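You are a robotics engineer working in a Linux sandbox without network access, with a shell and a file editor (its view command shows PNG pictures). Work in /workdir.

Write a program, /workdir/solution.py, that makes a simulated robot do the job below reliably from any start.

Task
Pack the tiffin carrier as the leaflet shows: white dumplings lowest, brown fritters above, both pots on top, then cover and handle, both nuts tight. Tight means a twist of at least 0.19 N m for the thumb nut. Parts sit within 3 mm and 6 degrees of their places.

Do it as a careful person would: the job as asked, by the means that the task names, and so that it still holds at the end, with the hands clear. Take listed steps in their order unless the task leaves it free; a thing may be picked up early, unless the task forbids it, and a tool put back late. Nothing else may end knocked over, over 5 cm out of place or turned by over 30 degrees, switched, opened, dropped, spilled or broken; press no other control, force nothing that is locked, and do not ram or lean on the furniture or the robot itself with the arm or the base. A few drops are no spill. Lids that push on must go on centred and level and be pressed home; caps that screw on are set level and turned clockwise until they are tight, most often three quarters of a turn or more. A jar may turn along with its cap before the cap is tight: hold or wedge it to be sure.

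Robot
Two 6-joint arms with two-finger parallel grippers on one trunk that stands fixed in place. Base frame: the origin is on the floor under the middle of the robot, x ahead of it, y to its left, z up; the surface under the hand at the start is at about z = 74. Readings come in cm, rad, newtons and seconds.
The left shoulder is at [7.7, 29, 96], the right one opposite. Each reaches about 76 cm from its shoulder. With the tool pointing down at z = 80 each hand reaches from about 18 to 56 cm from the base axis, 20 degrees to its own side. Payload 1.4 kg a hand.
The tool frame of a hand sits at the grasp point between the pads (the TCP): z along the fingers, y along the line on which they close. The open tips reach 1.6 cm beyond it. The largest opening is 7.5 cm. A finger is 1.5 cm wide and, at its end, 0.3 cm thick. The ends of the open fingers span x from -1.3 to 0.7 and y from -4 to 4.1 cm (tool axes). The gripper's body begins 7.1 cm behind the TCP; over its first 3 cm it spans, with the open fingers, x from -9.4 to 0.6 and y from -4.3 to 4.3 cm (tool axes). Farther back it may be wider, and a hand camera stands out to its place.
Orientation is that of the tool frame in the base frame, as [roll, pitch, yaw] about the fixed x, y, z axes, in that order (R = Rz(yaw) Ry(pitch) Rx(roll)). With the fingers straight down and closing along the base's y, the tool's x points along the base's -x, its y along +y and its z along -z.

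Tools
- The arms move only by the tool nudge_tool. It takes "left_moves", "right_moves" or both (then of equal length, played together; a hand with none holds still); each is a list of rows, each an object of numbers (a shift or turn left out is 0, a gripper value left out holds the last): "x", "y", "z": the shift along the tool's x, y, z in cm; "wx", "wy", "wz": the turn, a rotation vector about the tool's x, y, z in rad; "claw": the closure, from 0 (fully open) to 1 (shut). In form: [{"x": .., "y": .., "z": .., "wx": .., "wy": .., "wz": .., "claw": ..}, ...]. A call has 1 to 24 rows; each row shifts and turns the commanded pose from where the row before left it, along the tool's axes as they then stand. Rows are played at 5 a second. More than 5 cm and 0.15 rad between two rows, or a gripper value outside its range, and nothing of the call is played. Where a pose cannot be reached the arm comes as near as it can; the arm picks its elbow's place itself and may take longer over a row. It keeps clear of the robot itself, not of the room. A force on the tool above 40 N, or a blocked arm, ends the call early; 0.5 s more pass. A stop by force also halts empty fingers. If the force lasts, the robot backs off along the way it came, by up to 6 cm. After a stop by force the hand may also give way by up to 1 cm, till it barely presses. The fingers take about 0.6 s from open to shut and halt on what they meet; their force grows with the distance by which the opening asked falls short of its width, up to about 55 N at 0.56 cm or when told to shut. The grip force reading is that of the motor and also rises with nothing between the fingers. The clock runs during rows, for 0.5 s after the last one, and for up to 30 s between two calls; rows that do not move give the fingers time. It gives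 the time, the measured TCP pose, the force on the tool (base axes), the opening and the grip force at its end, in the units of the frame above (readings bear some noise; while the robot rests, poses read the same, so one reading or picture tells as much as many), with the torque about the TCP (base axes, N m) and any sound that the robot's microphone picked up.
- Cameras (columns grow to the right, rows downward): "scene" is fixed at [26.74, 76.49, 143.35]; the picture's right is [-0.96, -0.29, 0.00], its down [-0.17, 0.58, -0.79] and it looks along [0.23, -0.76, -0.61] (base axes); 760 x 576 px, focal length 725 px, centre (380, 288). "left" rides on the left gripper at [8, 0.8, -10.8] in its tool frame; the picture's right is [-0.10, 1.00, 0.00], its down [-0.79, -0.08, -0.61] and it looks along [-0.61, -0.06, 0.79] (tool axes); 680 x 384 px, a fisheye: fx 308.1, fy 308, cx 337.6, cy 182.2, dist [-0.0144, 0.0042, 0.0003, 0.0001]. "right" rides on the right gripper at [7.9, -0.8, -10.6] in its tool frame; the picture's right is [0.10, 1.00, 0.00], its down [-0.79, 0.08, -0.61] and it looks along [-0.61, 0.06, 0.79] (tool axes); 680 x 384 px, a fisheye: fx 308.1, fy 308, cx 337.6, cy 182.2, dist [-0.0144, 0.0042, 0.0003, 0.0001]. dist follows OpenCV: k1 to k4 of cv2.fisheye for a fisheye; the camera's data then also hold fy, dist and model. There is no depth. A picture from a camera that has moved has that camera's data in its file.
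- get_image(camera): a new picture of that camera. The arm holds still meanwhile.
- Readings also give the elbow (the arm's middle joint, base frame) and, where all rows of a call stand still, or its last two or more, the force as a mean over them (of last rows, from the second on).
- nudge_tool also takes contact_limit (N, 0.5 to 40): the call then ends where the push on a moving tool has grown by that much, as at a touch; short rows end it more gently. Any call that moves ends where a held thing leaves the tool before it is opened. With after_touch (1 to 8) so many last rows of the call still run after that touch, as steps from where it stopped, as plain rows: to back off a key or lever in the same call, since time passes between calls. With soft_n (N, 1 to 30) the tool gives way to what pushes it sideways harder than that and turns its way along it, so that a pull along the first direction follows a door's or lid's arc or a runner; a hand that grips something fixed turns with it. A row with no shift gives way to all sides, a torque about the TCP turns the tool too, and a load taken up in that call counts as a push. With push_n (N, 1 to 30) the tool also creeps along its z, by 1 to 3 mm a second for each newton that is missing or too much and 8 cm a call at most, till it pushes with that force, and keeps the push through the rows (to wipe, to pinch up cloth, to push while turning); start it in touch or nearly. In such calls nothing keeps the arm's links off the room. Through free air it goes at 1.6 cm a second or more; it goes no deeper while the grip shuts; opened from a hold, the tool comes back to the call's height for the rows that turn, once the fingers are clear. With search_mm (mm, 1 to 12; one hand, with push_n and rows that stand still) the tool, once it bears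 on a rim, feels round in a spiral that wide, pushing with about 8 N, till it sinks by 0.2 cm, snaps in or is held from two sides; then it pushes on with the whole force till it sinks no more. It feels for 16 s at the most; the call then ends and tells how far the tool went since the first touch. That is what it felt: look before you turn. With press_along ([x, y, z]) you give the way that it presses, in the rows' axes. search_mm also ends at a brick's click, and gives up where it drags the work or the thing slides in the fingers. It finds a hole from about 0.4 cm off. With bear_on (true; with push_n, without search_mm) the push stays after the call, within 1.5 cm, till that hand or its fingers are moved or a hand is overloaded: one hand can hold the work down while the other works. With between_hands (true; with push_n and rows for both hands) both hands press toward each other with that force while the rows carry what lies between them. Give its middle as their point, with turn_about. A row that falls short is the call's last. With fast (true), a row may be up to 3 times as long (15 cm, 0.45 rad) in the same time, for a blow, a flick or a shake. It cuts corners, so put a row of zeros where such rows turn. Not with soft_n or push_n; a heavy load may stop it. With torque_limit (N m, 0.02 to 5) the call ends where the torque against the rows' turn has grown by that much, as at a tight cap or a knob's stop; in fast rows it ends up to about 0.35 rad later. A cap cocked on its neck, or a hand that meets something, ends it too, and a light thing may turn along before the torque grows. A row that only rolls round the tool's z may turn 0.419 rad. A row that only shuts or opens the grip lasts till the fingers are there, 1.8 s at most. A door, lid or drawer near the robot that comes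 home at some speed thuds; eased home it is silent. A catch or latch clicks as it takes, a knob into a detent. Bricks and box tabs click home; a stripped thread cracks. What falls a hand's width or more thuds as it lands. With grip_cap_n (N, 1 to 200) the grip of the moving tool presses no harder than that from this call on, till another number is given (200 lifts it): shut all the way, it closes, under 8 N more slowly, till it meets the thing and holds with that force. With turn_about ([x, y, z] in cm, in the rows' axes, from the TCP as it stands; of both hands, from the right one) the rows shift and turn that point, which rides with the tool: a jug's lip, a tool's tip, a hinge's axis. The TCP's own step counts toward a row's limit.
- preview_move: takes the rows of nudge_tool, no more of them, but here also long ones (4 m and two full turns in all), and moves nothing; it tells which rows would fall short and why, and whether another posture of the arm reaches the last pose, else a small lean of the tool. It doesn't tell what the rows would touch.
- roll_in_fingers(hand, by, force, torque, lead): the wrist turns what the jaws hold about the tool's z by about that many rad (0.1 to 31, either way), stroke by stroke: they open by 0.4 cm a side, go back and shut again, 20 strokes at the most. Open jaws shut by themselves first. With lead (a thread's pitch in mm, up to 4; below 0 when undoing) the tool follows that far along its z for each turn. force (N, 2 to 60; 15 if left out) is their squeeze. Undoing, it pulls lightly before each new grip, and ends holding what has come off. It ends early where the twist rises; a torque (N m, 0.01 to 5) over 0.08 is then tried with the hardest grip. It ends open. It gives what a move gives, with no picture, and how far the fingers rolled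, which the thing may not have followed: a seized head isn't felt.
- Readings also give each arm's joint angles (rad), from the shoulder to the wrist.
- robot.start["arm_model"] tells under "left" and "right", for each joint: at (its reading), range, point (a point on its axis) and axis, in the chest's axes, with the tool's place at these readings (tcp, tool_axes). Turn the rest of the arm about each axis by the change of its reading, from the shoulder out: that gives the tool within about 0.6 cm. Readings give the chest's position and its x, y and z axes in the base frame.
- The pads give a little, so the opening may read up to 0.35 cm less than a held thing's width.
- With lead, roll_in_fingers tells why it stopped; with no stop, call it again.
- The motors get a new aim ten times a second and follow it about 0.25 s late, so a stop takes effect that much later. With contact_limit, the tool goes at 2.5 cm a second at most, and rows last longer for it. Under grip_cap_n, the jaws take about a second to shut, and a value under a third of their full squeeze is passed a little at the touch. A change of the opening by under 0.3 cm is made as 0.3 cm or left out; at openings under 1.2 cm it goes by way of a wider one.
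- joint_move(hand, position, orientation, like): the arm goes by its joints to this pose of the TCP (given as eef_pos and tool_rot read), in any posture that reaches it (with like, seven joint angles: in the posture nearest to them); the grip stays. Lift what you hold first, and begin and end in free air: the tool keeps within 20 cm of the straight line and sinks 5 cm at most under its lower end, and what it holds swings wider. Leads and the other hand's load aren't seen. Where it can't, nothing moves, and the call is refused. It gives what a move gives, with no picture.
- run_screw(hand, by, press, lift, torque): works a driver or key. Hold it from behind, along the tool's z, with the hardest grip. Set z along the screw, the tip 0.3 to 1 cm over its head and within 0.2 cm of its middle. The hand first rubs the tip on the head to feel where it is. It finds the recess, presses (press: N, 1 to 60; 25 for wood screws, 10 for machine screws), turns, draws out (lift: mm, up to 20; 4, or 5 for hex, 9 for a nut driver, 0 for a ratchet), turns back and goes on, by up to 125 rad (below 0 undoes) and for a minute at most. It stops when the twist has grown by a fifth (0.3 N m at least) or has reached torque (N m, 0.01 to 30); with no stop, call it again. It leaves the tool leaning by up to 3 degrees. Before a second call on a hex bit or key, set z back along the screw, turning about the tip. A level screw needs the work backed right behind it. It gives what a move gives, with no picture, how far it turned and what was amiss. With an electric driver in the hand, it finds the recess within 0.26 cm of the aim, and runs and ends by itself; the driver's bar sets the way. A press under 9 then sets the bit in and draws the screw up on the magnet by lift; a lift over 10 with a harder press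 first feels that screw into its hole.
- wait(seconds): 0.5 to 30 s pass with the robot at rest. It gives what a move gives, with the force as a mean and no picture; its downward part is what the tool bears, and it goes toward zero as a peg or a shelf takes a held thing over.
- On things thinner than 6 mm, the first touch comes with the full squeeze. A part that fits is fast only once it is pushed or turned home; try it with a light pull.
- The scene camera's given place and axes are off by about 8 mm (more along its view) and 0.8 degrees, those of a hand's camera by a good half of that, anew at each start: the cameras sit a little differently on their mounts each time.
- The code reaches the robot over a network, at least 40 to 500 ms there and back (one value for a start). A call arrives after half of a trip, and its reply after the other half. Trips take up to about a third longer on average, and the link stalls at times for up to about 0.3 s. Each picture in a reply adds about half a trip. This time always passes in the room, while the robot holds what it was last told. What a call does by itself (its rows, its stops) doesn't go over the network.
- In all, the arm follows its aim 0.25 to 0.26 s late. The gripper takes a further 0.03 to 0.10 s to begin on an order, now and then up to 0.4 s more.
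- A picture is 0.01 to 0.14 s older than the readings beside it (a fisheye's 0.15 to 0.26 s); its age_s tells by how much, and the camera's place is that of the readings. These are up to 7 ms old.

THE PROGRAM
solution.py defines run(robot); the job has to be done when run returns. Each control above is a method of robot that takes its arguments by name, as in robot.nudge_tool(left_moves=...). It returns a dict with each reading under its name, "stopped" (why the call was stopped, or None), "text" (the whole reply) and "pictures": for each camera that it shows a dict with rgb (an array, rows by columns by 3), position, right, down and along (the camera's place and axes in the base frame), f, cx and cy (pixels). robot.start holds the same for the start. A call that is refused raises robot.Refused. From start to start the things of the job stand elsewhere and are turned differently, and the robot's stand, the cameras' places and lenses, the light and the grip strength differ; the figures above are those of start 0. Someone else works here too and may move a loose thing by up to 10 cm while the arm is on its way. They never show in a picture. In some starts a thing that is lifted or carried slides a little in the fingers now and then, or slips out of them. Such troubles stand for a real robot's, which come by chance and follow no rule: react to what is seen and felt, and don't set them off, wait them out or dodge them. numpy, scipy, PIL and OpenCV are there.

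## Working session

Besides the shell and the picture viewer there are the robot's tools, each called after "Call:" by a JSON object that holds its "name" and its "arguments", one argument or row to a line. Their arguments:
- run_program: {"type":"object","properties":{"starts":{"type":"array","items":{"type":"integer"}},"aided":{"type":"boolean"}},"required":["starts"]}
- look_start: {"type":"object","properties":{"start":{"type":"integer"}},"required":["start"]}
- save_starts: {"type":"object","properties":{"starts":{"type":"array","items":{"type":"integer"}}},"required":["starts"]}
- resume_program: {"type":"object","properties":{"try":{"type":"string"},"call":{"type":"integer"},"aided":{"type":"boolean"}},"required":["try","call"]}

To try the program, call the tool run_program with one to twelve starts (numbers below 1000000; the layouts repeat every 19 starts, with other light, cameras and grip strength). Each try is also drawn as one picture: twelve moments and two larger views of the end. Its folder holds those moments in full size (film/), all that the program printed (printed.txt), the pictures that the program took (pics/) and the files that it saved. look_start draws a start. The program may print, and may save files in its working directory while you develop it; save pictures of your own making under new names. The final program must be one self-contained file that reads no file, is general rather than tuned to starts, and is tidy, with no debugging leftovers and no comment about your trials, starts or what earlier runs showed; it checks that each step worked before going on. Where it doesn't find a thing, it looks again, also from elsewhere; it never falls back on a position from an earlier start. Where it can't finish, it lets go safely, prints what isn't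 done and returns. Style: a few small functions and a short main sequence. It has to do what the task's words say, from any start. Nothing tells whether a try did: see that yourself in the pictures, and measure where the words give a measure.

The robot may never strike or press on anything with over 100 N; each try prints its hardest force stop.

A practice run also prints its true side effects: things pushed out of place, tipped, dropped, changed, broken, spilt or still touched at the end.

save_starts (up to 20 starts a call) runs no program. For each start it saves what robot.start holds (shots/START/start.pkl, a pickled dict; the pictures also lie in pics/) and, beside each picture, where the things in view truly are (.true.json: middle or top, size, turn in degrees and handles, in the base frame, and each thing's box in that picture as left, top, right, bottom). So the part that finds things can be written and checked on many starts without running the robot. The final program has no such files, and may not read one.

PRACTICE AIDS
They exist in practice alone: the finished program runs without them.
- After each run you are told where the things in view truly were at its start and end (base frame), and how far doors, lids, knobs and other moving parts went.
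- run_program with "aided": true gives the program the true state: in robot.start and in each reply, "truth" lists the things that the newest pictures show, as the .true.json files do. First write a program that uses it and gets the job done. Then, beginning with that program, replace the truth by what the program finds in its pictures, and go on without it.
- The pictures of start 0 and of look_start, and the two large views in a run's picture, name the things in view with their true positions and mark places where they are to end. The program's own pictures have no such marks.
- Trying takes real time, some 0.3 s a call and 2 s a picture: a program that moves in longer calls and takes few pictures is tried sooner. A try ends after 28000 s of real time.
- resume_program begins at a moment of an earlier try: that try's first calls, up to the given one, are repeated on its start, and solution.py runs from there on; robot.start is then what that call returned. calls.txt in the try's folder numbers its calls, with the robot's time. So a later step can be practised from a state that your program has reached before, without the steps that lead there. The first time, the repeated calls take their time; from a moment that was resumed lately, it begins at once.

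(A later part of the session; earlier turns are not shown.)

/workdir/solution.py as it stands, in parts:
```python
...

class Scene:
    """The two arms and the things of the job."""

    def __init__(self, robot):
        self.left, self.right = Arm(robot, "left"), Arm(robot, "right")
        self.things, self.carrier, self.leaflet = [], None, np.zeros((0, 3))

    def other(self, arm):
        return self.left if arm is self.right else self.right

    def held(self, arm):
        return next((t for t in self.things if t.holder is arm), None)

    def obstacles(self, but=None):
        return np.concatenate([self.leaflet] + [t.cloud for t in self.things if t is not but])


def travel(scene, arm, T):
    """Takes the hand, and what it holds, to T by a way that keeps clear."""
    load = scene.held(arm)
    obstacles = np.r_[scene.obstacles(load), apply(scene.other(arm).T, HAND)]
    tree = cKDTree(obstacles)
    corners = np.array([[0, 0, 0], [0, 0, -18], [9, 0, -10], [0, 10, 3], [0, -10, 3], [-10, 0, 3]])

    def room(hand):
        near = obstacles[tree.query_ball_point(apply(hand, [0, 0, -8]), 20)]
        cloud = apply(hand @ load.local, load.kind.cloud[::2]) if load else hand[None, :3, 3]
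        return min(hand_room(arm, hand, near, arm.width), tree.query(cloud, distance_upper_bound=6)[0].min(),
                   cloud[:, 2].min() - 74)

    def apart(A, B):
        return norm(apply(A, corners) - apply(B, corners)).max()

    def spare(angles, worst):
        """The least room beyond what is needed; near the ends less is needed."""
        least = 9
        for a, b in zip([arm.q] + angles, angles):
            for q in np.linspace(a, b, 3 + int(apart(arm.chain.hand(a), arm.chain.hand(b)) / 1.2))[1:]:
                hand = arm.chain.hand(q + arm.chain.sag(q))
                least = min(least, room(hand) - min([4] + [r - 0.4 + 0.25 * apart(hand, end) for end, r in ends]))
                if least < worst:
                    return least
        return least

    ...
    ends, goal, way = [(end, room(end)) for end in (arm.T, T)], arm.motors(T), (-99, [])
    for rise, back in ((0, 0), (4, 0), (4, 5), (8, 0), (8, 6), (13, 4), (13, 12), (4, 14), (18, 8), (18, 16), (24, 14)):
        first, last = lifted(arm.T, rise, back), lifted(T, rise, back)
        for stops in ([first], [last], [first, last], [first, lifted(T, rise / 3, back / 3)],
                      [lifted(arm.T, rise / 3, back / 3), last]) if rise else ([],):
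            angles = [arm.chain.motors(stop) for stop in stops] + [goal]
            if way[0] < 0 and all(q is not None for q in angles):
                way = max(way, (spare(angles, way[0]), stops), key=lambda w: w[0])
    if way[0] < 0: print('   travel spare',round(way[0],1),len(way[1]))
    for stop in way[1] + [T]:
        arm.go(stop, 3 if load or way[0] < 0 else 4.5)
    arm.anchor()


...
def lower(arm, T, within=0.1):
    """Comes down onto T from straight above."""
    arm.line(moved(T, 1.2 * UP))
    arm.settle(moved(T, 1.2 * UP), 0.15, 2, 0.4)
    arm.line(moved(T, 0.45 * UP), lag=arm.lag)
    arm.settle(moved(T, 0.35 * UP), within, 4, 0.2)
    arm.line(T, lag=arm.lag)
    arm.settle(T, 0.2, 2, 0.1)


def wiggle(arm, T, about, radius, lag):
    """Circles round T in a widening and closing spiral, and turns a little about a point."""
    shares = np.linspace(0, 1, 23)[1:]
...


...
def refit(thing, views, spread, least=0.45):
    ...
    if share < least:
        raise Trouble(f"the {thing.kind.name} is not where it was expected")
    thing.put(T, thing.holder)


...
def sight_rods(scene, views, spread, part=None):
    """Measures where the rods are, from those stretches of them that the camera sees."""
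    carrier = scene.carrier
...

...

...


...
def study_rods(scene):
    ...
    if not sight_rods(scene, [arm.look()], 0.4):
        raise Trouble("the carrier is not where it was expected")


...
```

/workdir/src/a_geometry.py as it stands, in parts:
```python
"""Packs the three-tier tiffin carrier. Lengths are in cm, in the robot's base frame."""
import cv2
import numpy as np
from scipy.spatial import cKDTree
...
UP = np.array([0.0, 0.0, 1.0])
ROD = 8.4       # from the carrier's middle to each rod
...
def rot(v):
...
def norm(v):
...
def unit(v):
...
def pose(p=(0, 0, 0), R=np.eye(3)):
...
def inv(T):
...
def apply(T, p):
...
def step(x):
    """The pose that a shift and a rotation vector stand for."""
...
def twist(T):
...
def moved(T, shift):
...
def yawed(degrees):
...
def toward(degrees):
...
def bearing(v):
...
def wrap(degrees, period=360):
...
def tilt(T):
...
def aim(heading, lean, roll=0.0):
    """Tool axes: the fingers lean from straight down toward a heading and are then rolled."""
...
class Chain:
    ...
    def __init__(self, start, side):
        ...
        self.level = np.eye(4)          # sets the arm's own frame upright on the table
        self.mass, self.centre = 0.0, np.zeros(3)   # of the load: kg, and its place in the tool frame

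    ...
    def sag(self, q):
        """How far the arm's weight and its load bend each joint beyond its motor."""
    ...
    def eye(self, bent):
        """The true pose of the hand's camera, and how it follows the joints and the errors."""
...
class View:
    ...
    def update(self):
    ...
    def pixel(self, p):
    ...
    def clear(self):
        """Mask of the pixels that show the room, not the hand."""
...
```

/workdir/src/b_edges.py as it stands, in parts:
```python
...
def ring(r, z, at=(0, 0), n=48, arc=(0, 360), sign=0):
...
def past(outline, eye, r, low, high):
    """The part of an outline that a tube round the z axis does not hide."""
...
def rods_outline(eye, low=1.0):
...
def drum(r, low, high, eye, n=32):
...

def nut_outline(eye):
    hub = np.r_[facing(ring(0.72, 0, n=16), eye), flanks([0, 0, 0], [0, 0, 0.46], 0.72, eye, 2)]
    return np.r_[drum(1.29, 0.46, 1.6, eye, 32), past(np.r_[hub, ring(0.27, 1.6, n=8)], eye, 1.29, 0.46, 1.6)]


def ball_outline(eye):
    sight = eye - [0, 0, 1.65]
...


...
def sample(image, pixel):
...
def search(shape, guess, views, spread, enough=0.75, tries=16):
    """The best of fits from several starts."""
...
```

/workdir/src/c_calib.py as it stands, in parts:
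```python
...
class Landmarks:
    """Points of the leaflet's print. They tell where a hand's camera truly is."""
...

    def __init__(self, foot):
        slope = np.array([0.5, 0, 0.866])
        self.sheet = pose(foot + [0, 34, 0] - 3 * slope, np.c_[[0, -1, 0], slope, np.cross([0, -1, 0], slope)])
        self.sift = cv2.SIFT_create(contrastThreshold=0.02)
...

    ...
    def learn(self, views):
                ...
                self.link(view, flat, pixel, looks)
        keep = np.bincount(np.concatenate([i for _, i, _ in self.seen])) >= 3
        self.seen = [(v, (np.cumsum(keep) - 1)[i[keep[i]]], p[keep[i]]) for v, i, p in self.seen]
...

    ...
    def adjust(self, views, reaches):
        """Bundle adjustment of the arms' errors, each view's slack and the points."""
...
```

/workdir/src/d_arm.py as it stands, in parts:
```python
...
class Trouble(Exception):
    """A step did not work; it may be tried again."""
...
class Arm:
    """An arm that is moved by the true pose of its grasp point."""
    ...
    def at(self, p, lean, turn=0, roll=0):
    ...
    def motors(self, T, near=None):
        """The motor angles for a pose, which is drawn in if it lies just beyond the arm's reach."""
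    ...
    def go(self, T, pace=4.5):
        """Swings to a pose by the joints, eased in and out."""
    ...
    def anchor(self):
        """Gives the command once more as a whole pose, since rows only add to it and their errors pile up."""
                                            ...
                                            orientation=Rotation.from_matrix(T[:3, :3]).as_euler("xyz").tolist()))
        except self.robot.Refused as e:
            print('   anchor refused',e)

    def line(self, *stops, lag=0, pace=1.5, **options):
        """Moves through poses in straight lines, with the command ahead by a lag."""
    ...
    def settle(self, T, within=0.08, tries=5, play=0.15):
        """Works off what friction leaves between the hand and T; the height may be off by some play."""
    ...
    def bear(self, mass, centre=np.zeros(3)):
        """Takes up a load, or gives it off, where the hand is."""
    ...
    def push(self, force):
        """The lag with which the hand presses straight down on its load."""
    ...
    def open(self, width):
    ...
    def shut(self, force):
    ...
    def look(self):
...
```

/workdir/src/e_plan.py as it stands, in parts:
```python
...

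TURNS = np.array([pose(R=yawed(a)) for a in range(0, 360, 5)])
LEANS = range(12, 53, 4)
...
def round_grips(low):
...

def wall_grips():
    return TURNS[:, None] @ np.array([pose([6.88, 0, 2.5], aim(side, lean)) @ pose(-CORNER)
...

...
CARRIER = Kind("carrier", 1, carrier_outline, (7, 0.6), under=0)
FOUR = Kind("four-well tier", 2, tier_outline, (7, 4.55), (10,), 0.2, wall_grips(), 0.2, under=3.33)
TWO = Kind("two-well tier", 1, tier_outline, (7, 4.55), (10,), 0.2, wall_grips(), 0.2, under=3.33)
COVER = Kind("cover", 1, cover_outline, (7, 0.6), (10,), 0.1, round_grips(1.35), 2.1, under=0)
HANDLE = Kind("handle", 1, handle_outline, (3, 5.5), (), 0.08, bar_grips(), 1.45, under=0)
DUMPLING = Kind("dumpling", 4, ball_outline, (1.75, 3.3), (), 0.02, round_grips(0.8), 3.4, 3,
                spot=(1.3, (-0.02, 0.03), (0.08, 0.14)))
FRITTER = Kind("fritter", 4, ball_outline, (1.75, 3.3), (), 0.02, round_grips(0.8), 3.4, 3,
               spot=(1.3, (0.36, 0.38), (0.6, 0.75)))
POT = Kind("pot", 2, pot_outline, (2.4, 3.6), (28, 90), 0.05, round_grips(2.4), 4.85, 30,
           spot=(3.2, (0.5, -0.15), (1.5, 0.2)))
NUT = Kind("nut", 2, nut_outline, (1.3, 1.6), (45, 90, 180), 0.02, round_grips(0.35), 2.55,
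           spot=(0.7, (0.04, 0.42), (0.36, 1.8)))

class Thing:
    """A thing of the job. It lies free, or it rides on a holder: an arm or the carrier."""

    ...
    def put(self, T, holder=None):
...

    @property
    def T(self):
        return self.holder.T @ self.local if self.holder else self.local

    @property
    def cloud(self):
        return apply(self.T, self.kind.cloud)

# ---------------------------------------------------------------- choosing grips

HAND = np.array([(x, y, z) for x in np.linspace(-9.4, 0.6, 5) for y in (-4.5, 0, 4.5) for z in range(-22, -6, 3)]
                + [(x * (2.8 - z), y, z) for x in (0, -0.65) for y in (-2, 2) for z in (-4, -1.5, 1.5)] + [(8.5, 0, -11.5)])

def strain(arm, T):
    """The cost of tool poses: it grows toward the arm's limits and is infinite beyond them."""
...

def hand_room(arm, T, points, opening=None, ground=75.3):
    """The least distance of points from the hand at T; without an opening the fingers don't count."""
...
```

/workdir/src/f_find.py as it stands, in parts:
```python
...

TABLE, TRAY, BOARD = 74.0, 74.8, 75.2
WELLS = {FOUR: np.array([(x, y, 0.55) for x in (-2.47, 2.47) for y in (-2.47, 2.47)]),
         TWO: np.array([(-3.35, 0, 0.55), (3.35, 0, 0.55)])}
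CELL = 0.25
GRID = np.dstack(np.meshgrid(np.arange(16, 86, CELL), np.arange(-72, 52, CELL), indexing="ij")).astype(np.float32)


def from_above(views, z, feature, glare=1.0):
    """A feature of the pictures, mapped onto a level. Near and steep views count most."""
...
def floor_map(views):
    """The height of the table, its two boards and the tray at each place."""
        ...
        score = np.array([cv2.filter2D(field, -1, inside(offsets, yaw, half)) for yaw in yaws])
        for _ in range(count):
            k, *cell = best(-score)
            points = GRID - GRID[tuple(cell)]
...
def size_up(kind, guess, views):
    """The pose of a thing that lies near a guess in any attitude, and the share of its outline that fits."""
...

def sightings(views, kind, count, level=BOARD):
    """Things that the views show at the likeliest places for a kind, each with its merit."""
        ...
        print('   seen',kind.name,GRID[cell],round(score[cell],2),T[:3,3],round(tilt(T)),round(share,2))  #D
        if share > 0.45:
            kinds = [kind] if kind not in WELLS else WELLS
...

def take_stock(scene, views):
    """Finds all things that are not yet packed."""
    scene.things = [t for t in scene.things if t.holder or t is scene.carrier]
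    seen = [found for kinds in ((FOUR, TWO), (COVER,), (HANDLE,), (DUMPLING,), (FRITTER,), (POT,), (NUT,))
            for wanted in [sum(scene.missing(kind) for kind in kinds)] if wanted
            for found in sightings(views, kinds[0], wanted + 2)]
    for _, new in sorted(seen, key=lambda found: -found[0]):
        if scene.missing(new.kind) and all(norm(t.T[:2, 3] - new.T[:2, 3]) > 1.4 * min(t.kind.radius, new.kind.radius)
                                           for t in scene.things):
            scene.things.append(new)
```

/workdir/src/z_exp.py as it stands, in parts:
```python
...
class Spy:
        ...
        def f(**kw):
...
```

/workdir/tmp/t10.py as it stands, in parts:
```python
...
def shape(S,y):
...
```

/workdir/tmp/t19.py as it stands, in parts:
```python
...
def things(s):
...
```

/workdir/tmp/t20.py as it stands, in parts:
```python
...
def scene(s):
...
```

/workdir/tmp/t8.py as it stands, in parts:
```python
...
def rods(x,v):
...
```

View /workdir/tmp/sheet.png

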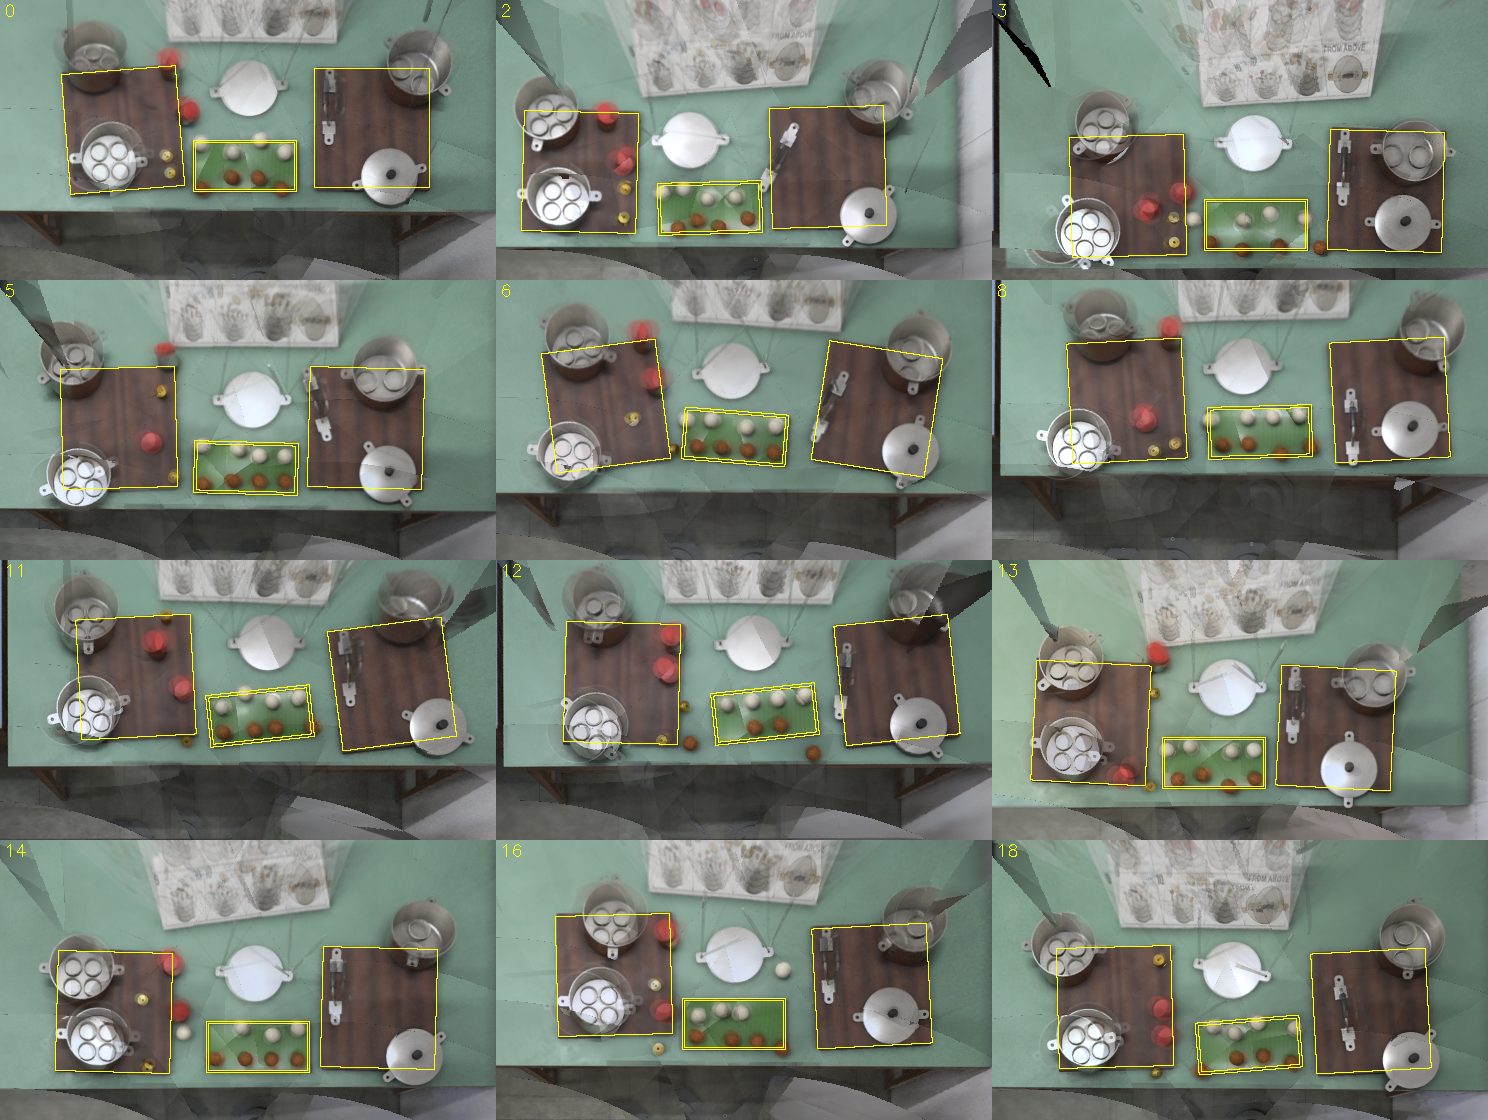

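```bash
cd /workdir; cp -r src old/src_042; python3 - <<'EOF'
p='src/b_edges.py'; s=open(p).read()
a=s.index('def nut_outline('); b=s.index('def ball_outline(')
s=s[:a]+'''def nut_outline(eye):
    hole = ring(0.27, 1.6 if eye[2] > 0 else 0, n=8)
    return np.r_[drum(1.29, 0.46, 1.6, eye), past(np.r_[drum(0.72, 0, 0.44, eye, 16), hole], eye, 1.29, 0.46, 1.6)]


'''+s[b:]
open(p,'w').write(s)

p='src/c_calib.py'; s=open(p).read()
s=s.replace('''    def __init__(self, foot):
        slope = np.array([0.5, 0, 0.866])
        self.sheet = pose(foot + [0, 34, 0] - 3 * slope,''','''    def __init__(self):
        slope = np.array([0.5, 0, 0.866])       # the leaflet leans back, somewhere behind the carrier
        self.sheet = pose([69, 24, 74] - 3 * slope,''')
s=s.replace('''        keep = np.bincount(''','''        if len(self.seen) < len(views):
            raise Trouble("the leaflet was not seen well enough")
        keep = np.bincount(''')
s+='''
    def paper(self, chain):
        """The colour of the leaflet's paper in an arm's camera."""
        tones = [sample(view.rgb, pixel[None] + [0, 5])[0] for view, _, pixel in self.seen
                 if view.chain is chain and len(pixel) > 30]
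        if not tones:
            raise Trouble("the leaflet was not seen well enough")
        return np.float32(np.median([np.median(t[t.sum(1) >= np.percentile(t.sum(1), 70)], 0) for t in tones], 0))
'''
open(p,'w').write(s)

p='src/e_plan.py'; s=open(p).read()
s=s.replace('''def wall_grips():''','''def nut_grips():
    """Grips across the nut's disc, from all round it."""
    return TURNS[:, None] @ np.array([pose(1.03 * UP, aim(0, lean)) @ pose([-0.2, 0, -1]) for lean in range(-176, 181, 4)])


def wall_grips():''').replace('0.02, round_grips(0.35), 2.55','0.02, nut_grips(), 2.55')
a=s.index('def hand_room(')
s=s[:a]+'''def hand_room(arm, T, points, opening=None):
    """The least distance of points from the hand at T; without an opening the fingers don't count."""
    local = np.float32((points - T[..., None, :3, 3]) @ T[..., :3, :3])
    x, y, z = local[..., 0], abs(local[..., 1]), local[..., 2]
    lens = apply(arm.chain.camera @ step(arm.chain.errors[9:]), [0, 0, -1])
    room = np.minimum(reduce(np.maximum, [x - 0.6, -9.4 - x, y - 4.5, z + 7.1, -22 - z]), norm(local - lens) - 1.9)
    if opening is not None:
        thick = np.interp(z, [-7.1, -3.4, -0.9, 1.6], [2.4, 1.75, 0.7, 0.3])
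        room = np.minimum(room, reduce(np.maximum, [z - 1.6, -7.1 - z, x - 0.6, 0.84 * (0.646 * z - 1.81 - x),
                                                    opening / 2 - y, y - opening / 2 - thick]))
    return room.min(-1, initial=9)


def clearance(scene, T, opening):
    """How far the hand at T stays above the table, the boards and the tray."""
    fingers = [(x, opening / 2 + y, z) for y in (-0.6, 0.4) for z in (1.6, 0.3, -1.2) for x in (0.6, 0.646 * z - 1.81)]
    camera = ring(1.75, 1.9, (8.6, -11.5), 12)[:, [0, 2, 1]]
    half = np.r_[fingers, camera, [(-9.4, 4.5, -7.1), (0.6, 4.5, -7.1)]]
    points = np.r_[half, half * [1, -1, 1]] @ np.swapaxes(T[..., :3, :3], -1, -2) + T[..., None, :3, 3]
    return (points[..., 2] - scene.ground(points)).min(-1)


def reach_costs(scene, arm, hands, opening, rises=(0, 4)):
    """The cost of poses for a hand that comes and leaves from above; it may stay a little high of them."""
    cost = sum(strain(arm, pose(UP * rise) @ hands) for rise in rises) / len(rises)
    within = np.isfinite(cost)
    lack = np.maximum(0.2 - clearance(scene, hands[within], opening), 0)
    cost[within] += np.where(lack < 0.55, 2 * lack, np.inf)
    return cost


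def hand_costs(scene, arm, part, T, grips, opening, rises=(0, 4)):
    """The cost of grips on a part at T, with the other things round it."""
    hands, obstacles = T @ grips, scene.obstacles(part)
    cost = reach_costs(scene, arm, hands, opening, rises) + 1 + grips[..., 2, 2]
    near, own = obstacles[norm(obstacles - T[:3, 3]) < 27], apply(T, part.kind.cloud)
    within = np.argwhere(np.isfinite(cost))
    for k in range(0, len(within), 40):
        k = tuple(within[k:k + 40].T)
        room = np.min([hand_room(arm, pose(UP * rise) @ hands[k], near, opening) for rise in rises]
                      + [hand_room(arm, hands[k], own)], 0)
        cost[k] += np.where(room > 0.05, 0.25 / np.maximum(room, 0.05), np.inf)
    if part.kind in WELLS:
        cost[abs(grips[..., 1, 3]) < 2.8] = np.inf      # not at the lugs
    return cost


def gape(kind):
    """How far the fingers open to take a thing."""
    return min(kind.width + (2.4 if kind.lugged else 1.6), 7.5)


def alike(kind, cost):
    """For each grip, the least cost among the grips that are the same on this thing."""
    if not kind.lugged:
        return np.broadcast_to(cost.min(0), cost.shape)
    twin = np.roll(cost, 36, 0)
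    return np.minimum(cost, np.roll(twin, len(LEANS), 1) if kind is HANDLE else twin)


def best(cost):
    return np.unravel_index(cost.argmin(), cost.shape)


def meeting(scene, kind, give, take):
    """The left hand's grip, the right hand's, and where in the air a tier goes from one to the other."""
    grips = kind.grips.reshape(-1, 4, 4)
    give, take = give.ravel(), take.ravel()
    lefts, rights = (np.argsort(cost)[:min(120, np.isfinite(cost).sum())] for cost in (give, take))
    if not len(lefts) or not len(rights):
        return None
    away = {(x, y, 83): norm(scene.carrier.T[:2, 3] - (x, y)) for x in (28, 32, 36, 40) for y in (-16, -8, 0, 8, 16)}
    places = np.array([pose(spot) @ turn for spot in away if away[spot] > 22 for turn in TURNS[::2]])
    hands = [places @ grips[k, None] for k in (lefts, rights)]
    left, right = (np.float32(strain(arm, T) + np.where((T @ [0, 0, -20, 1])[..., 1] * side > 8, 0, np.inf))
                   for arm, T, side in zip(scene.arms, hands, (1, -1)))
    least = np.array([(one + right).min(1) for one in left]) + give[lefts, None] + take[rights]
    for i, j in zip(*np.unravel_index(least.argsort(None)[:np.isfinite(least).sum()], least.shape)):
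        G, H = grips[lefts[i]], grips[rights[j]]
        if norm(G[:3, 3] - H[:3, 3]) > 9 and hand_room(scene.left, G, apply(H, HAND), 2) > 3.5:
            return least[i, j], G, H, places[(left[i] + right[j]).argmin()]


def free_spots(scene, part):
    """Flat and free places on the boards and the tray, those first that both arms reach well."""
    kind, floor = part.kind, scene.floor
    square = np.ones([int(2 * (7 if kind.lugged else 3.5) / CELL)] * 2)
    flat = ((cv2.erode(floor, square) == cv2.dilate(floor, square)) & (floor > TABLE))[::6, ::6]
    spots = np.dstack([GRID, floor])[::6, ::6][flat]
    spots = spots[cKDTree(scene.obstacles(part)[:, :2]).query(spots[:, :2])[0] > (10.5 if kind.lugged else 6.5)]
    chosen = []
    for spot in sorted(spots, key=lambda p: max(abs(norm((p - arm.chain.base)[:2]) - 42) for arm in scene.arms)):
        if all(norm(spot - other) > 5 for other in chosen):
            chosen.append(spot)
    return chosen[:6]
'''
s=s.replace('''class Thing:''','''WELLS = {FOUR: np.array([(x, y, 0.55) for x in (-2.47, 2.47) for y in (-2.47, 2.47)]),
         TWO: np.array([(-3.35, 0, 0.55), (3.35, 0, 0.55)])}


class Thing:''')
s=s.replace('''    @property
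    def cloud(self):''','''    @property
    def middle(self):
        return apply(self.T, self.kind.height / 2 * UP)

    @property
    def cloud(self):''').replace('''It lies free, or it rides on a holder: an arm or the carrier."""''','''It lies loose, or it rides on a holder: an arm or the carrier."""''')
s=s.replace('''

# ---------------------------------------------------------------- choosing grips
''','''

class Scene:
    """The two arms and the things of the job."""

    def __init__(self, robot):
        self.arms = self.left, self.right = Arm(robot, "left"), Arm(robot, "right")
        self.things, self.carrier, self.leaflet = [], None, np.zeros((0, 3))
        self.floor = np.full(GRID.shape[:2], BOARD)

    def other(self, arm):
        return self.left if arm is self.right else self.right

    def on(self, holder, *kinds):
        return [t for t in self.things if t.holder is holder and (t.kind in kinds or not kinds)]

    def held(self, arm):
        return next(iter(self.on(arm)), None)

    def stack(self):
        """The carrier and the parts on its rods, from below."""
        return [self.carrier] + sorted(self.on(self.carrier, FOUR, TWO, COVER, HANDLE), key=lambda t: t.T[2, 3])

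    def missing(self, kind):
        return kind.count - sum(t.kind is kind for t in self.things)

    def obstacles(self, but=None):
        return np.concatenate([self.leaflet] + [t.cloud for t in self.things if t is not but])

    def ground(self, points):
        cells = np.clip((points[..., :2] - GRID[0, 0]) / CELL + 0.5, 0, np.array(self.floor.shape) - 1).astype(int)
        return self.floor[cells[..., 0], cells[..., 1]]


# ---------------------------------------------------------------- choosing grips
''')
s=s.replace('''TURNS = np.array(''','''TABLE, TRAY, BOARD = 74.0, 74.8, 75.2   # heights of their tops
CELL = 0.25
GRID = np.float32(np.dstack(np.meshgrid(np.arange(16, 86, CELL), np.arange(-72, 52, CELL), indexing="ij")))
TIPS, LUG = 17.1, 15.83                 # heights over the carrier's foot: the rods' tips, the handle's lugs
TURNS = np.array(''',1)
open(p,'w').write(s)

p='src/f_find.py'; s=open(p).read()
a=s.index('TABLE, TRAY'); b=s.index('def from_above(')
s=s[:a]+s[b:]
s=s.replace('if share > 0.45:','if share > (0.5 if kind in WELLS else 0.58):')
a=s.index('def take_stock(')
s=s[:a]+'''def take_stock(scene, views):
    """Finds all things that are not yet packed, on the table or on top of the stack."""
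    scene.things = [t for t in scene.things if t.holder or t is scene.carrier]
    top, seen = scene.stack()[-1], []
    for kinds in (FOUR, TWO), (COVER,), (HANDLE,), (DUMPLING,), (FRITTER,), (POT,), (NUT,):
        wanted = sum(scene.missing(kind) for kind in kinds)
        if wanted:
            seen += sightings(views, kinds[0], wanted + 2)
        if wanted and not kinds[0].lugged and top is not scene.carrier:
            seen += sightings(views, kinds[0], kinds[0].count, top.T[2, 3] + 0.55, top.T[:2, 3])
    for _, new in sorted(seen, key=lambda found: -found[0]):
        rivals = [t for t in scene.things if t.kind.lugged == new.kind.lugged]
        if scene.missing(new.kind) and all(norm(t.middle - new.middle) > 1.4 * min(t.kind.radius, new.kind.radius)
                                           for t in rivals):
            scene.things.append(new)


def find_carrier(scene, views):
    """Finds the carrier by the topmost part on it."""
    carrier, top = scene.carrier, scene.stack()[-1]
    seen = [f for f in sightings(views, top.kind, 4, top.T[2, 3]) if abs(f[1].T[2, 3] - top.T[2, 3]) < 0.8]
    if not seen:
        raise Trouble("the carrier was not found")
    T = min((f[1].T for f in seen), key=lambda T: norm(T[:3, 3] - top.T[:3, 3]))
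    turn = wrap(bearing(T[:3, 0]) - bearing(carrier.T[:3, 0]), 180)
    carrier.put(pose([*T[:2, 3], TABLE], yawed(turn) @ carrier.T[:3, :3]))
'''
s=s.replace('def sightings(views, kind, count, level=BOARD):','def sightings(views, kind, count, level=BOARD, about=None):')
s=s.replace('''    for _ in range(count):
        cell = best(-score)''','''    if about is not None:
        score[norm(GRID - about) > 7.5] = 0
    for _ in range(count):
        cell = best(-score)''')
open(p,'w').write(s)
p='src/a_geometry.py'; s=open(p).read()
s=s.replace('import cv2\n','from functools import reduce\n\nimport cv2\n')
s=s.replace('''        self.mass, self.centre = 0.0''','''        self.white = np.full(3, 200.0)  # the colour of paper in its camera
        self.mass, self.centre = 0.0''')
open(p,'w').write(s)
p='src/d_arm.py'; s=open(p).read()
s=s.replace('''        except self.robot.Refused as e:
            print('   anchor refused',e)''','''        except self.robot.Refused:
            print('   anchor refused')  #D
            pass''')
open(p,'w').write(s)
EOF
cat > src/g_act.py <<'EOF'


# ---------------------------------------------------------------- getting about

def travel(scene, arm, T):
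    """Takes the hand, and what it holds, to T by a way that keeps clear."""
    load, other = scene.held(arm), scene.other(arm)
    if not scene.held(other) and (other.T[1, 3] - T[1, 3]) * np.sign(other.chain.base[1]) < 18 \
            and norm(other.T[:3, 3] - parking(other)[:3, 3]) > 5:
        park(scene, other)
    obstacles = np.r_[scene.obstacles(load), apply(other.T, HAND)]
    tree = cKDTree(obstacles)
    corners = np.array([[0, 0, 0], [0, 0, -18], [9, 0, -10], [0, 10, 3], [0, -10, 3], [-10, 0, 3]])

    def room(hand):
        near = obstacles[tree.query_ball_point(apply(hand, [0, 0, -8]), 20)]
        cloud = apply(hand @ load.local, load.kind.cloud[::2]) if load else hand[None, :3, 3]
        return min(hand_room(arm, hand, near, arm.width), clearance(scene, hand, arm.width),
                   tree.query(cloud, distance_upper_bound=6)[0].min(), cloud[:, 2].min() - TABLE)

    def apart(A, B):
        return norm(apply(A, corners) - apply(B, corners)).max()

    def spare(angles, worst):
        """The least room beyond what is needed; near the ends less is needed."""
        least = 9
        for a, b in zip([arm.q] + angles, angles):
            for q in np.linspace(a, b, 3 + int(apart(arm.chain.hand(a), arm.chain.hand(b)) / 1.2))[1:]:
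                hand = arm.chain.hand(q + arm.chain.sag(q))
                least = min(least, room(hand) - min([4] + [r - 0.4 + 0.25 * apart(hand, end) for end, r in ends]))
                if least < worst:
                    return least
        return least

    def lifted(hand, rise, back):
        return moved(hand, rise * UP - back * toward(arm.heading(hand[:3, 3])))

    ends, goal, way = [(end, room(end)) for end in (arm.T, T)], arm.motors(T), (-99, [])
    for rise, back in ((0, 0), (4, 0), (4, 5), (8, 0), (8, 6), (13, 4), (13, 12), (4, 14), (18, 8), (18, 16), (24, 14)):
        first, last = lifted(arm.T, rise, back), lifted(T, rise, back)
        for stops in ([first], [last], [first, last], [first, lifted(T, rise / 3, back / 3)],
                      [lifted(arm.T, rise / 3, back / 3), last]) if rise else ([],):
            angles = [arm.chain.motors(stop) for stop in stops] + [goal] if way[0] < 0 else [None]
            if all(q is not None for q in angles):
                way = max(way, (spare(angles, way[0]), stops), key=lambda w: w[0])
    if way[0] < 0: print('   travel spare',round(way[0],1),len(way[1]),arm.side,arm.T[:3,3],T[:3,3])  #D
    for stop in way[1] + [T]:
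        arm.go(stop, 3 if load or way[0] < 0 else 4.5)
    arm.anchor()


def parking(arm):
    return arm.at([24, 1.45 * arm.chain.base[1], 100], 15)


def park(scene, arm):
    travel(scene, arm, parking(arm))


def lower(arm, T, within=0.1):
    """Comes down onto T from straight above."""
    arm.line(moved(T, 1.2 * UP))
    arm.settle(moved(T, 1.2 * UP), 0.15, 2, 0.4)
    arm.line(moved(T, 0.45 * UP), lag=arm.lag)
    arm.settle(moved(T, 0.35 * UP), within, 4, 0.2)
    arm.line(T, lag=arm.lag)
    arm.settle(T, 0.2, 2, 0.1)


def round_about(p, degrees):
    return pose(p, yawed(degrees)) @ pose(-p)


def wiggle(arm, T, about, radius, lag):
    """Circles round T in a widening and closing spiral, and turns a little about a point."""
    arm.line(*[moved(round_about(about, 5 * radius * np.sin(4 * np.pi * s)) @ T, radius * np.sin(np.pi * s) * toward(1000 * s))
               for s in np.linspace(0, 1, 23)[1:]], lag=lag)


# ---------------------------------------------------------------- looking

# Where a hand stands to look about: x, y toward its own side, z, lean, turn toward its own side, roll.
OVERVIEW = [(27, 8, 100, 0, 0, 0), (27, 32, 100, 0, 0, 0), (42, 32, 100, 12, 0, 0), (50, 44, 101, 22, 0, 0),
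            (54, 26, 101, 28, 0, 0), (42, 8, 100, 15, 0, 0)]
LEAFLET_VIEWS = [(50, 10, 98, 30, -10, 0), (52, 0, 98, 45, 0, 0), (55, 5, 98, 60, 25, 0), (50, 5, 98, 40, -30, 0),
                 (50, 10, 99, 30, 0, 90), (55, 0, 99, 55, 0, 60), (55, 0, 99, 55, 0, -60), (50, 10, 99, 30, 0, -90)]


def tour(scene, stations, aside=0):
    """Pictures from both hands at some stations, or a little aside of them."""
    views = []
    for arm, side in ((scene.right, -1), (scene.left, 1)):
        park(scene, scene.other(arm))
        arm.open(7.5)
        for k, (x, y, z, lean, turn, roll) in enumerate(stations):
            T = arm.at([x, side * y - 5 + aside, z], lean, side * turn + 2 * aside, roll)
            arm.go(T) if k else travel(scene, arm, T)
            views.append(arm.look())
    return views


def survey(scene, aside):
    """Calibrates both hands' cameras on the leaflet, and finds everything."""
    for arm in scene.arms:
        arm.chain.errors, arm.chain.level = np.zeros(15), np.eye(4)
    scene.things, views = [], tour(scene, OVERVIEW + LEAFLET_VIEWS, aside)
    marks = Landmarks()
    marks.learn(views)
    marks.adjust(views, [50, 30, 20, 10, 5, 3, 2, 1, 1, 0.7, 0.7, 0.7])
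    for arm in scene.arms:
        arm.chain.white = marks.paper(arm.chain)
    merit, carrier = max(sightings(views, CARRIER, 5, TABLE), key=lambda found: found[0], default=(0, None))
    if merit < 0.85:
        raise Trouble("the carrier was not found")
    level = pose([*carrier.T[:2, 3], TABLE], yawed(wrap(bearing(carrier.T[:3, 0]) + 90, 180) - 90))
    T = carrier.T @ pose(R=yawed(180 * (level[:3, 0] @ carrier.T[:3, 0] < 0)))
    for arm in scene.arms:
        arm.chain.level = level @ inv(T)
    for view in views:
        view.update()
    carrier.put(level)
    points = apply(scene.left.chain.level, marks.points)
    scene.leaflet = points[cKDTree(points).query(points, 5)[0][:, -1] < 2][::3]
    scene.carrier, scene.things, scene.floor = carrier, [carrier], floor_map(views)
    take_stock(scene, views)


def gaze(scene, part, unlike=None):
    """A close picture of a thing from the handiest place, or from one unlike another view's."""
    point, obstacles, options = part.middle, scene.obstacles(part), []
    far = obstacles[norm(obstacles - point) > 6] - point
    for arm in scene.arms:
        for heading in arm.heading(point) + np.arange(-60, 61, 15):
            for rise in (35, 45, 55, 65):
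                sight, R = aim(heading, 90 - rise)[:, 2], aim(heading, 68 - rise)
                hand = pose(point - (19 + part.kind.radius) * sight - R @ arm.chain.camera[:3, 3], R)
                cost = strain(arm, hand) + abs(rise - 55) / 40 + norm(arm.T[:3, 3] - hand[:3, 3]) / 100
                cost += 3 * ((far @ sight < 0) & (norm(np.cross(far, sight)) < 2.5)).any()
                cost += 2 * (unlike is not None and sight @ unit(point - unlike.T[:3, 3]) > 0.85)
                options.append((cost + 9 * (hand_room(arm, hand, obstacles, 7.5) < 2.5), arm, hand))
    cost, arm, hand = min(options, key=lambda option: option[0])
    if cost > 9:
        raise Trouble(f"the {part.kind.name} cannot be looked at")
    travel(scene, arm, hand)
    arm.open(7.5)
    return arm.look()


def examine(scene, part):
    """Finds from close by how a loose thing lies."""
    first = gaze(scene, part)
    guess = pose(part.middle - part.kind.height / 2 * UP, yawed(bearing(part.T[:3, 0])))
    T, share = size_up(part.kind, guess, [first, gaze(scene, part, first)])
    print('   examine',part.kind.name,T[:3,3],round(tilt(T)),round(bearing(T[:3,2])),round(share,2))  #D
    if share < 0.5:
        raise Trouble(f"the {part.kind.name} is not where it was")
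    part.put(T)


def refit(thing, views, spread, least=0.45):
    T, share = search(thing.kind.outline, thing.T, views, spread)
    print('   refit',thing.kind.name,T[:3,3],'by',twist(inv(thing.T)@T)*[1,1,1,57,57,57],round(share,2))  #D
    if share < least:
        raise Trouble(f"the {thing.kind.name} is not where it was expected")
    thing.put(T, thing.holder)


def sight_rods(scene, views, spread, part=None):
    """Measures where the rods are, from those stretches of them that the camera sees."""
    carrier = scene.carrier
    parts = [(t.kind, (inv(carrier.T) @ t.T)[2, 3]) for t in scene.stack()[1:] + [part] * bool(part)]

    def outline(eye):
        o = rods_outline(eye)
        for kind, z in parts:
            o = o[abs(o[:, 2] - z - kind.under + 0.2) > 0.8]
            o = past(o, eye, 7.2, z, z + (4.6 if kind.under else 0.5))
        return o

    T, share = search(outline, carrier.T, views, [spread, spread, 0.01, 0.05, 0.05, 4 * spread], 0.85, 10)
    print('   rods by',twist(inv(carrier.T)@T)*[1,1,1,57,57,57],round(share,2),len(outline(apply(inv(T),views[0].T[:3,3]))))  #D
    if share > 0.4:
        carrier.put(T)
    return share > 0.4


def study_rods(scene, part=None):
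    """Measures the rods from in front of the carrier, and returns the picture."""
    arm, foot = scene.right, scene.carrier.T[:3, 3]
    ahead = toward(wrap(bearing(scene.carrier.T[:3, 1]), 180))
    travel(scene, arm, pose(foot + 19.5 * UP - 6 * ahead, aim(bearing(ahead), 36)))
    view = arm.look()
    if not sight_rods(scene, [view], 0.4, part):
        raise Trouble("the carrier is not where it was expected")
    return view


# ---------------------------------------------------------------- taking and leaving

def gripped(arm, kind):
    return max(kind.width - 0.7, 0.08) < arm.width < kind.width + 0.45


def check_hold(arm, part):
    """Finds how a part sits in the hand, and returns the picture."""
    kind, view = part.kind, arm.look()
    if not gripped(arm, kind):
        raise Trouble(f"the {kind.name} is not in the hand")
    spread = [0.3, 0.3, 0.3, 4, 4, 5] if kind.lugged else [0.15, 0.15, 0.15, 3, 3, 0.1]
    T, share = search(kind.outline, part.T, [view], spread, tries=6)
    for pivot in (10, -10, 20, -20, 30, -30, 40, -40):
        for slide in (0, 0.5):
            if share < 0.65:
                slid = arm.T @ step(np.array([0, 0, slide, 0, np.radians(pivot), 0])) @ part.local
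                T, share = max((T, share), search(kind.outline, slid, [view], spread, tries=2), key=lambda f: f[1])
    print('   hold',kind.name,arm.width,T[:3,3],round(tilt(T),1),'by',twist(inv(part.T)@T)*[1,1,1,57,57,57],round(share,2))  #D
    if share < 0.35:
        raise Trouble(f"the {kind.name} sits oddly in the hand")
    part.put(T, arm)
    return view


def above_ground(scene, hand, opening):
    return moved(hand, max(0.2 - clearance(scene, hand, opening), 0) * UP)


def pick(scene, arm, part, grip):
    """Takes a thing from where it lies or from the other hand; tells whether it lay as expected."""
    kind, giver, expected = part.kind, part.holder, part.T
    travel(scene, arm, moved(part.T @ grip @ pose([0, 0, -2]), 4 * UP))
    arm.open(gape(kind))
    view = arm.look()
    try:
        refit(part, [view], [0.5, 0.5, 0.5, 4, 4, 5] if giver else [0.3, 0.3, 0.15, 1.5, 1.5, 2], 0.4 if giver else 0.5)
    except Trouble:
        if giver:
            raise
        examine(scene, part)
        return False
    if not giver and norm((part.T @ grip - expected @ grip)[:3, 3]) > 1.2:
        return False
    lower(arm, above_ground(scene, part.T @ grip, gape(kind)))
    arm.shut(kind.force)
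    if not gripped(arm, kind):
        raise Trouble(f"the fingers missed the {kind.name}")
    T = part.T
    part.put(moved(T, -arm.T[:3, 1] * (arm.T[:3, 1] @ (T @ grip - arm.T)[:3, 3])), arm)
    arm.bear(kind.mass, part.local[:3, 3])
    if giver:
        giver.bear(0)
        giver.open(2.4)
        giver.line(moved(giver.T @ pose([0, 0, -3]), 3.5 * UP))
    else:
        arm.line(moved(arm.T, 4 * UP))
    check_hold(arm, part)
    return True


def let_go(part, holder=None):
    arm = part.holder
    part.put(part.T, holder)
    arm.bear(0)
    arm.open(max(part.kind.width + 0.8, 1.4))
    arm.line(moved(arm.T, 4.5 * UP))


def holding(scene, part, T, rises=(0, 4)):
    """The cheapest way to hold a part at T in its present grip: the cost, and the turn about its axis."""
    turns = TURNS[::36 if part.kind.lugged else 1]
    cost = hand_costs(scene, part.holder, part, T, turns @ inv(part.local), part.kind.width + 0.6, rises)
    return cost.min(), turns[cost.argmin()]


def set_down(scene, part, places):
    """Leaves a held part at the best of some places."""
    arm = part.holder
    cost, turn, T = min(((*holding(scene, part, T), T) for T in places), key=lambda o: o[0], default=(np.inf, 0, 0))
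    if np.isinf(cost):
        raise Trouble(f"there is no place to leave the {part.kind.name}")
    travel(scene, arm, moved(T @ turn @ inv(part.local), 3.5 * UP))
    check_hold(arm, part)
    lower(arm, above_ground(scene, moved(T @ turn @ inv(part.local), 0.05 * UP), part.kind.width + 0.8), 0.25)
    let_go(part)


def upright(scene, part):
    """Poses in which a part may be left standing."""
    return [pose(spot) @ turn for spot in free_spots(scene, part) for turn in TURNS[:36 if part.kind.lugged else 1:6]]


def shift(scene, part, gets, puts):
    """Leaves a thing standing where it can be taken better, or else a nut on its side, half way there."""
    kind, options = part.kind, []

    def costs(T):
        return {arm: reach_costs(scene, arm, T @ kind.grips, gape(kind)) for arm in scene.arms}

    def consider(T, then):
        here = costs(T)
        later = min((here[arm] + then[arm]).min() for arm in scene.arms)
        for arm in scene.arms:
            cost = gets[arm] + alike(kind, here[arm]) + later
            if np.isfinite(cost.min()):
                options.append((cost.min(), arm, T))

    places = upright(scene, part)
    for T in places:
        consider(T, puts)
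    for T in places[:3] if kind is NUT and not options else ():
        standing = {arm: alike(kind, cost) for arm, cost in costs(T).items()}
        for turn in TURNS[::6]:
            consider(T @ turn @ pose(1.29 * UP, rot([0, np.pi / 2, 0])) @ pose(-1.03 * UP), standing)
    for _, arm, T in sorted(options, key=lambda option: option[0]):
        cost = gets[arm] + alike(kind, hand_costs(scene, arm, part, T, kind.grips, gape(kind)))
        print('   shift',arm.side,round(_,1),round(cost.min(),1),best(cost),T[:3,3],round(tilt(T)))  #D
        if np.isfinite(cost.min()):
            if pick(scene, arm, part, kind.grips[best(cost)]):
                set_down(scene, part, [T])
            return
    raise Trouble(f"the {kind.name} is out of reach")


def bring(scene, kind, place_costs):
    """Gets a loose thing of a kind into a hand, in a grip that suits its place."""
    if not scene.on(None, kind):
        raise Trouble(f"a {kind.name} was not found")
    part = min(scene.on(None, kind), key=lambda t: norm(t.middle - scene.right.chain.base))
    puts = {arm: alike(kind, place_costs(arm, part)) for arm in scene.arms}
    for _ in range(5):
        if kind is NUT:
            examine(scene, part)
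        gets = {arm: hand_costs(scene, arm, part, part.T, kind.grips, gape(kind)) for arm in scene.arms}
        arm = min(scene.arms, key=lambda arm: (gets[arm] + puts[arm]).min())
        cost = gets[arm] + puts[arm]
        meet = meeting(scene, kind, gets[scene.left], puts[scene.right]) if kind in WELLS and cost.min() > 2.5 else None
        print('  bring',kind.name,part.T[:3,3],arm.side,round(cost.min(),1),best(cost),[np.round([gets[a].min(),puts[a].min()],1) for a in scene.arms],meet and round(meet[0],1))  #D
        if meet and meet[0] < cost.min():
            if pick(scene, scene.left, part, meet[1]):
                travel(scene, scene.left, meet[3] @ inv(part.local))
                check_hold(scene.left, part)
                pick(scene, scene.right, part, meet[2])
                park(scene, scene.left)
                return part
        elif np.isinf(cost.min()):
            shift(scene, part, gets, puts)
        elif pick(scene, arm, part, kind.grips[best(cost)]):
            return part
    raise Trouble(f"the {kind.name} could not be taken")
EOF
cat > src/h_pack.py <<'EOF'


# ---------------------------------------------------------------- tiers, cover and handle

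def thread(scene, part, seat):
    """Slides a held part's lugs down the rods, till it sits at a height over the carrier's foot."""
    arm, carrier = part.holder, scene.carrier
    top = TIPS - part.kind.under

    def hand(height):
        options = [carrier.T @ pose(height * UP) @ turn @ inv(part.local) for turn in TURNS[::36]]
        return min(options, key=lambda T: abs(wrap(bearing(T[:3, 2]) - arm.heading(T[:3, 3]))))

    def height():
        print('   holes',(apply(inv(carrier.T) @ part.T, [[ROD, 0, 0], [-ROD, 0, 0]]) - [0,0,top]).round(2).tolist(),'lag',np.degrees(arm.lag).round(1))  #D
        return apply(inv(carrier.T) @ part.T, [[ROD, 0, 0], [-ROD, 0, 0]])[:, 2].max()

    def coax(below, lag=0):
        for radius in (0.15, 0.3, 0.45):
            if height() <= below:
                return True
            wiggle(arm, hand(max(height() - 0.4, seat)), carrier.T[:3, 3], radius, lag + arm.push(1))
        return height() <= below

    front = -carrier.T[:3, 1] * np.sign(carrier.T[0, 1])
    travel(scene, arm, moved(hand(top + 2.5), 10 * front))
    seen = sight_rods(scene, [check_hold(arm, part)], 0.15, part)
    arm.line(moved(hand(top + 1.8), 2 * front), hand(top + 1.2))
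    for attempt in range(4):
        arm.settle(hand(top + 0.8), 0.15, 3, 0.3)
        seen |= sight_rods(scene, [check_hold(arm, part)], 0.1 if attempt == 0 else 0.25, part)
        if not seen and part.kind is not HANDLE:
            raise Trouble("the carrier is not where it was expected")
        arm.line(hand(top + 0.4), lag=arm.lag)
        arm.settle(hand(top + 0.2), 0.06, 6, 0.1)
        lag = arm.lag
        height()  #D
        arm.line(hand(top - 0.4), lag=lag + arm.push(0.3), pace=0.2)
        if coax(top - 0.8, lag):
            break
        arm.line(hand(top + 1.6))
    else:
        raise Trouble(f"the {part.kind.name} does not go onto the rods")
    for goal in np.linspace(top - 1, seat, int((top - seat) / 3) + 2)[1:]:
        arm.line(hand(goal), lag=arm.push(1), pace=0.8)
        coax(goal + 0.6)
    let_go(part)


def seated(scene, kind, seat):
    """Looks whether a part of a kind sits on the rods at a height, and if so notes it as packed."""
    part = Thing(kind, scene.carrier.T @ pose(seat * UP))
    view = study_rods(scene, part)
    place = scene.carrier.T @ pose(seat * UP)
    T, share = search(kind.outline, place, [view], [0.1, 0.1, 0.3, 1.5, 1.5, 0.5], tries=5)
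    print('   seated?',kind.name,twist(inv(place)@T)*[1,1,1,57,57,57],round(share,2))  #D
    if share < 0.6 or abs(T[2, 3] - place[2, 3]) > 0.3 or tilt(T) > 3:
        return False
    loose = scene.on(None, kind)
    if not scene.missing(kind):
        scene.things.remove(min(loose[::-1], key=lambda t: norm(t.middle - part.middle) > 8))
    part.put(place, scene.carrier)
    scene.things.append(part)
    return True


def stack(scene, kind, seat):
    """Puts a tier, the cover or the handle onto the rods."""
    def place_costs(arm, part):
        way = TIPS - kind.under + 1 - seat
        cost = hand_costs(scene, arm, part, scene.carrier.T @ pose(seat * UP), kind.grips, kind.width + 1.2,
                          (0, way / 2, way))
        return np.where(kind.grips[..., 2, 2] < -0.7, cost, np.inf)     # steep enough for the camera to see its top

    if not seated(scene, kind, seat):
        thread(scene, bring(scene, kind, place_costs), seat)
        if not seated(scene, kind, seat):
            raise Trouble(f"the {kind.name} does not sit right")


# ---------------------------------------------------------------- dumplings, fritters and pots

DROPS = (0.05, 0.4, 0.8, 1.2)       # how high over its well a thing may be let go, where the fingers lack room


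def in_well(part, T):
    """Whether a thing sits in the well at T."""
    x, y, z = apply(inv(T), part.middle) - part.kind.height / 2 * UP
    print('   in well?',part.kind.name,np.round([x,y,z],2),round(tilt(part.T),1))  #D
    return np.hypot(x, y) < 0.3 and tilt(part.T) < 4.5 and z < 0.3 if part.kind is POT else np.hypot(x, y) < 0.6 and z < 0.4


def nest(scene, part, well):
    """Sets a held ball or pot into a well of the topmost tier, and looks where it ends."""
    arm, kind, top = part.holder, part.kind, scene.stack()[-1]
    tier = Thing(top.kind, top.T)
    cost, turn, drop = min(((*holding(scene, part, tier.T @ pose(well + drop * UP), (0, 3, 6)), drop) for drop in DROPS),
                           key=lambda option: option[0] + 1.5 * option[2])
    print('   nest',round(cost,1),drop)  #D
    if np.isinf(cost):
        raise Trouble(f"the {kind.name} cannot be set into its well in this grip")

    def hand(height):
        return pose(apply(tier.T, well + height * UP), top.T[:3, :3]) @ turn @ inv(part.local)

    travel(scene, arm, hand(6))
    refit(tier, [check_hold(arm, part)], [0.3, 0.3, 0.2, 0.7, 0.7, 2], 0.35)
    lower(arm, hand(drop))
    if kind is POT and part.T[2, 3] - apply(tier.T, well)[2] > drop + 0.25:
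        wiggle(arm, hand(drop), part.middle, 0.25, arm.push(0.5))
    let_go(part)
    arm.line(moved(arm.T, 3 * UP))
    arm.open(7.5)
    view = arm.look()
    part.put(tier.T @ pose(well))
    refit(tier, [view], [0.2, 0.2, 0.2, 0.7, 0.7, 1], 0.3)
    refit(part, [view], [0.3, 0.3, 0.1, 4, 4, 0.1], 0.4)
    part.put(top.T @ inv(tier.T) @ part.T)


def fill(scene, kind):
    """Fills the wells of the topmost tier, the far ones first."""
    tier = scene.stack()[-1]
    wells = sorted(WELLS[tier.kind], key=lambda well: -norm(apply(tier.T, well) - scene.right.chain.base))

    def empty_wells():
        for well in wells:
            T = tier.T @ pose(well)
            there = [t for t in scene.things if t.kind is kind and norm(t.T[:3, 3] - T[:3, 3]) < 1.5]
            if there and (there[0].holder or in_well(there[0], T)):
                there[0].put(T, scene.carrier)
            else:
                yield well

    def place_costs(arm, part):
        return np.min([1.5 * drop + hand_costs(scene, arm, part, tier.T @ pose(empty[0] + drop * UP), kind.grips,
                                               kind.width + 0.6, (0, 3, 6)) for drop in DROPS], 0)

    for _ in range(len(wells) + 3):
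        empty = list(empty_wells())
        if not empty:
            return
        nest(scene, bring(scene, kind, place_costs), empty[0])
    raise Trouble(f"a {kind.name} does not stay in its well")
EOF
git -C /workdir status >/dev/null 2>&1; mv src/h_nuts.py src/i_nuts.py
```

```text
(no output)
```

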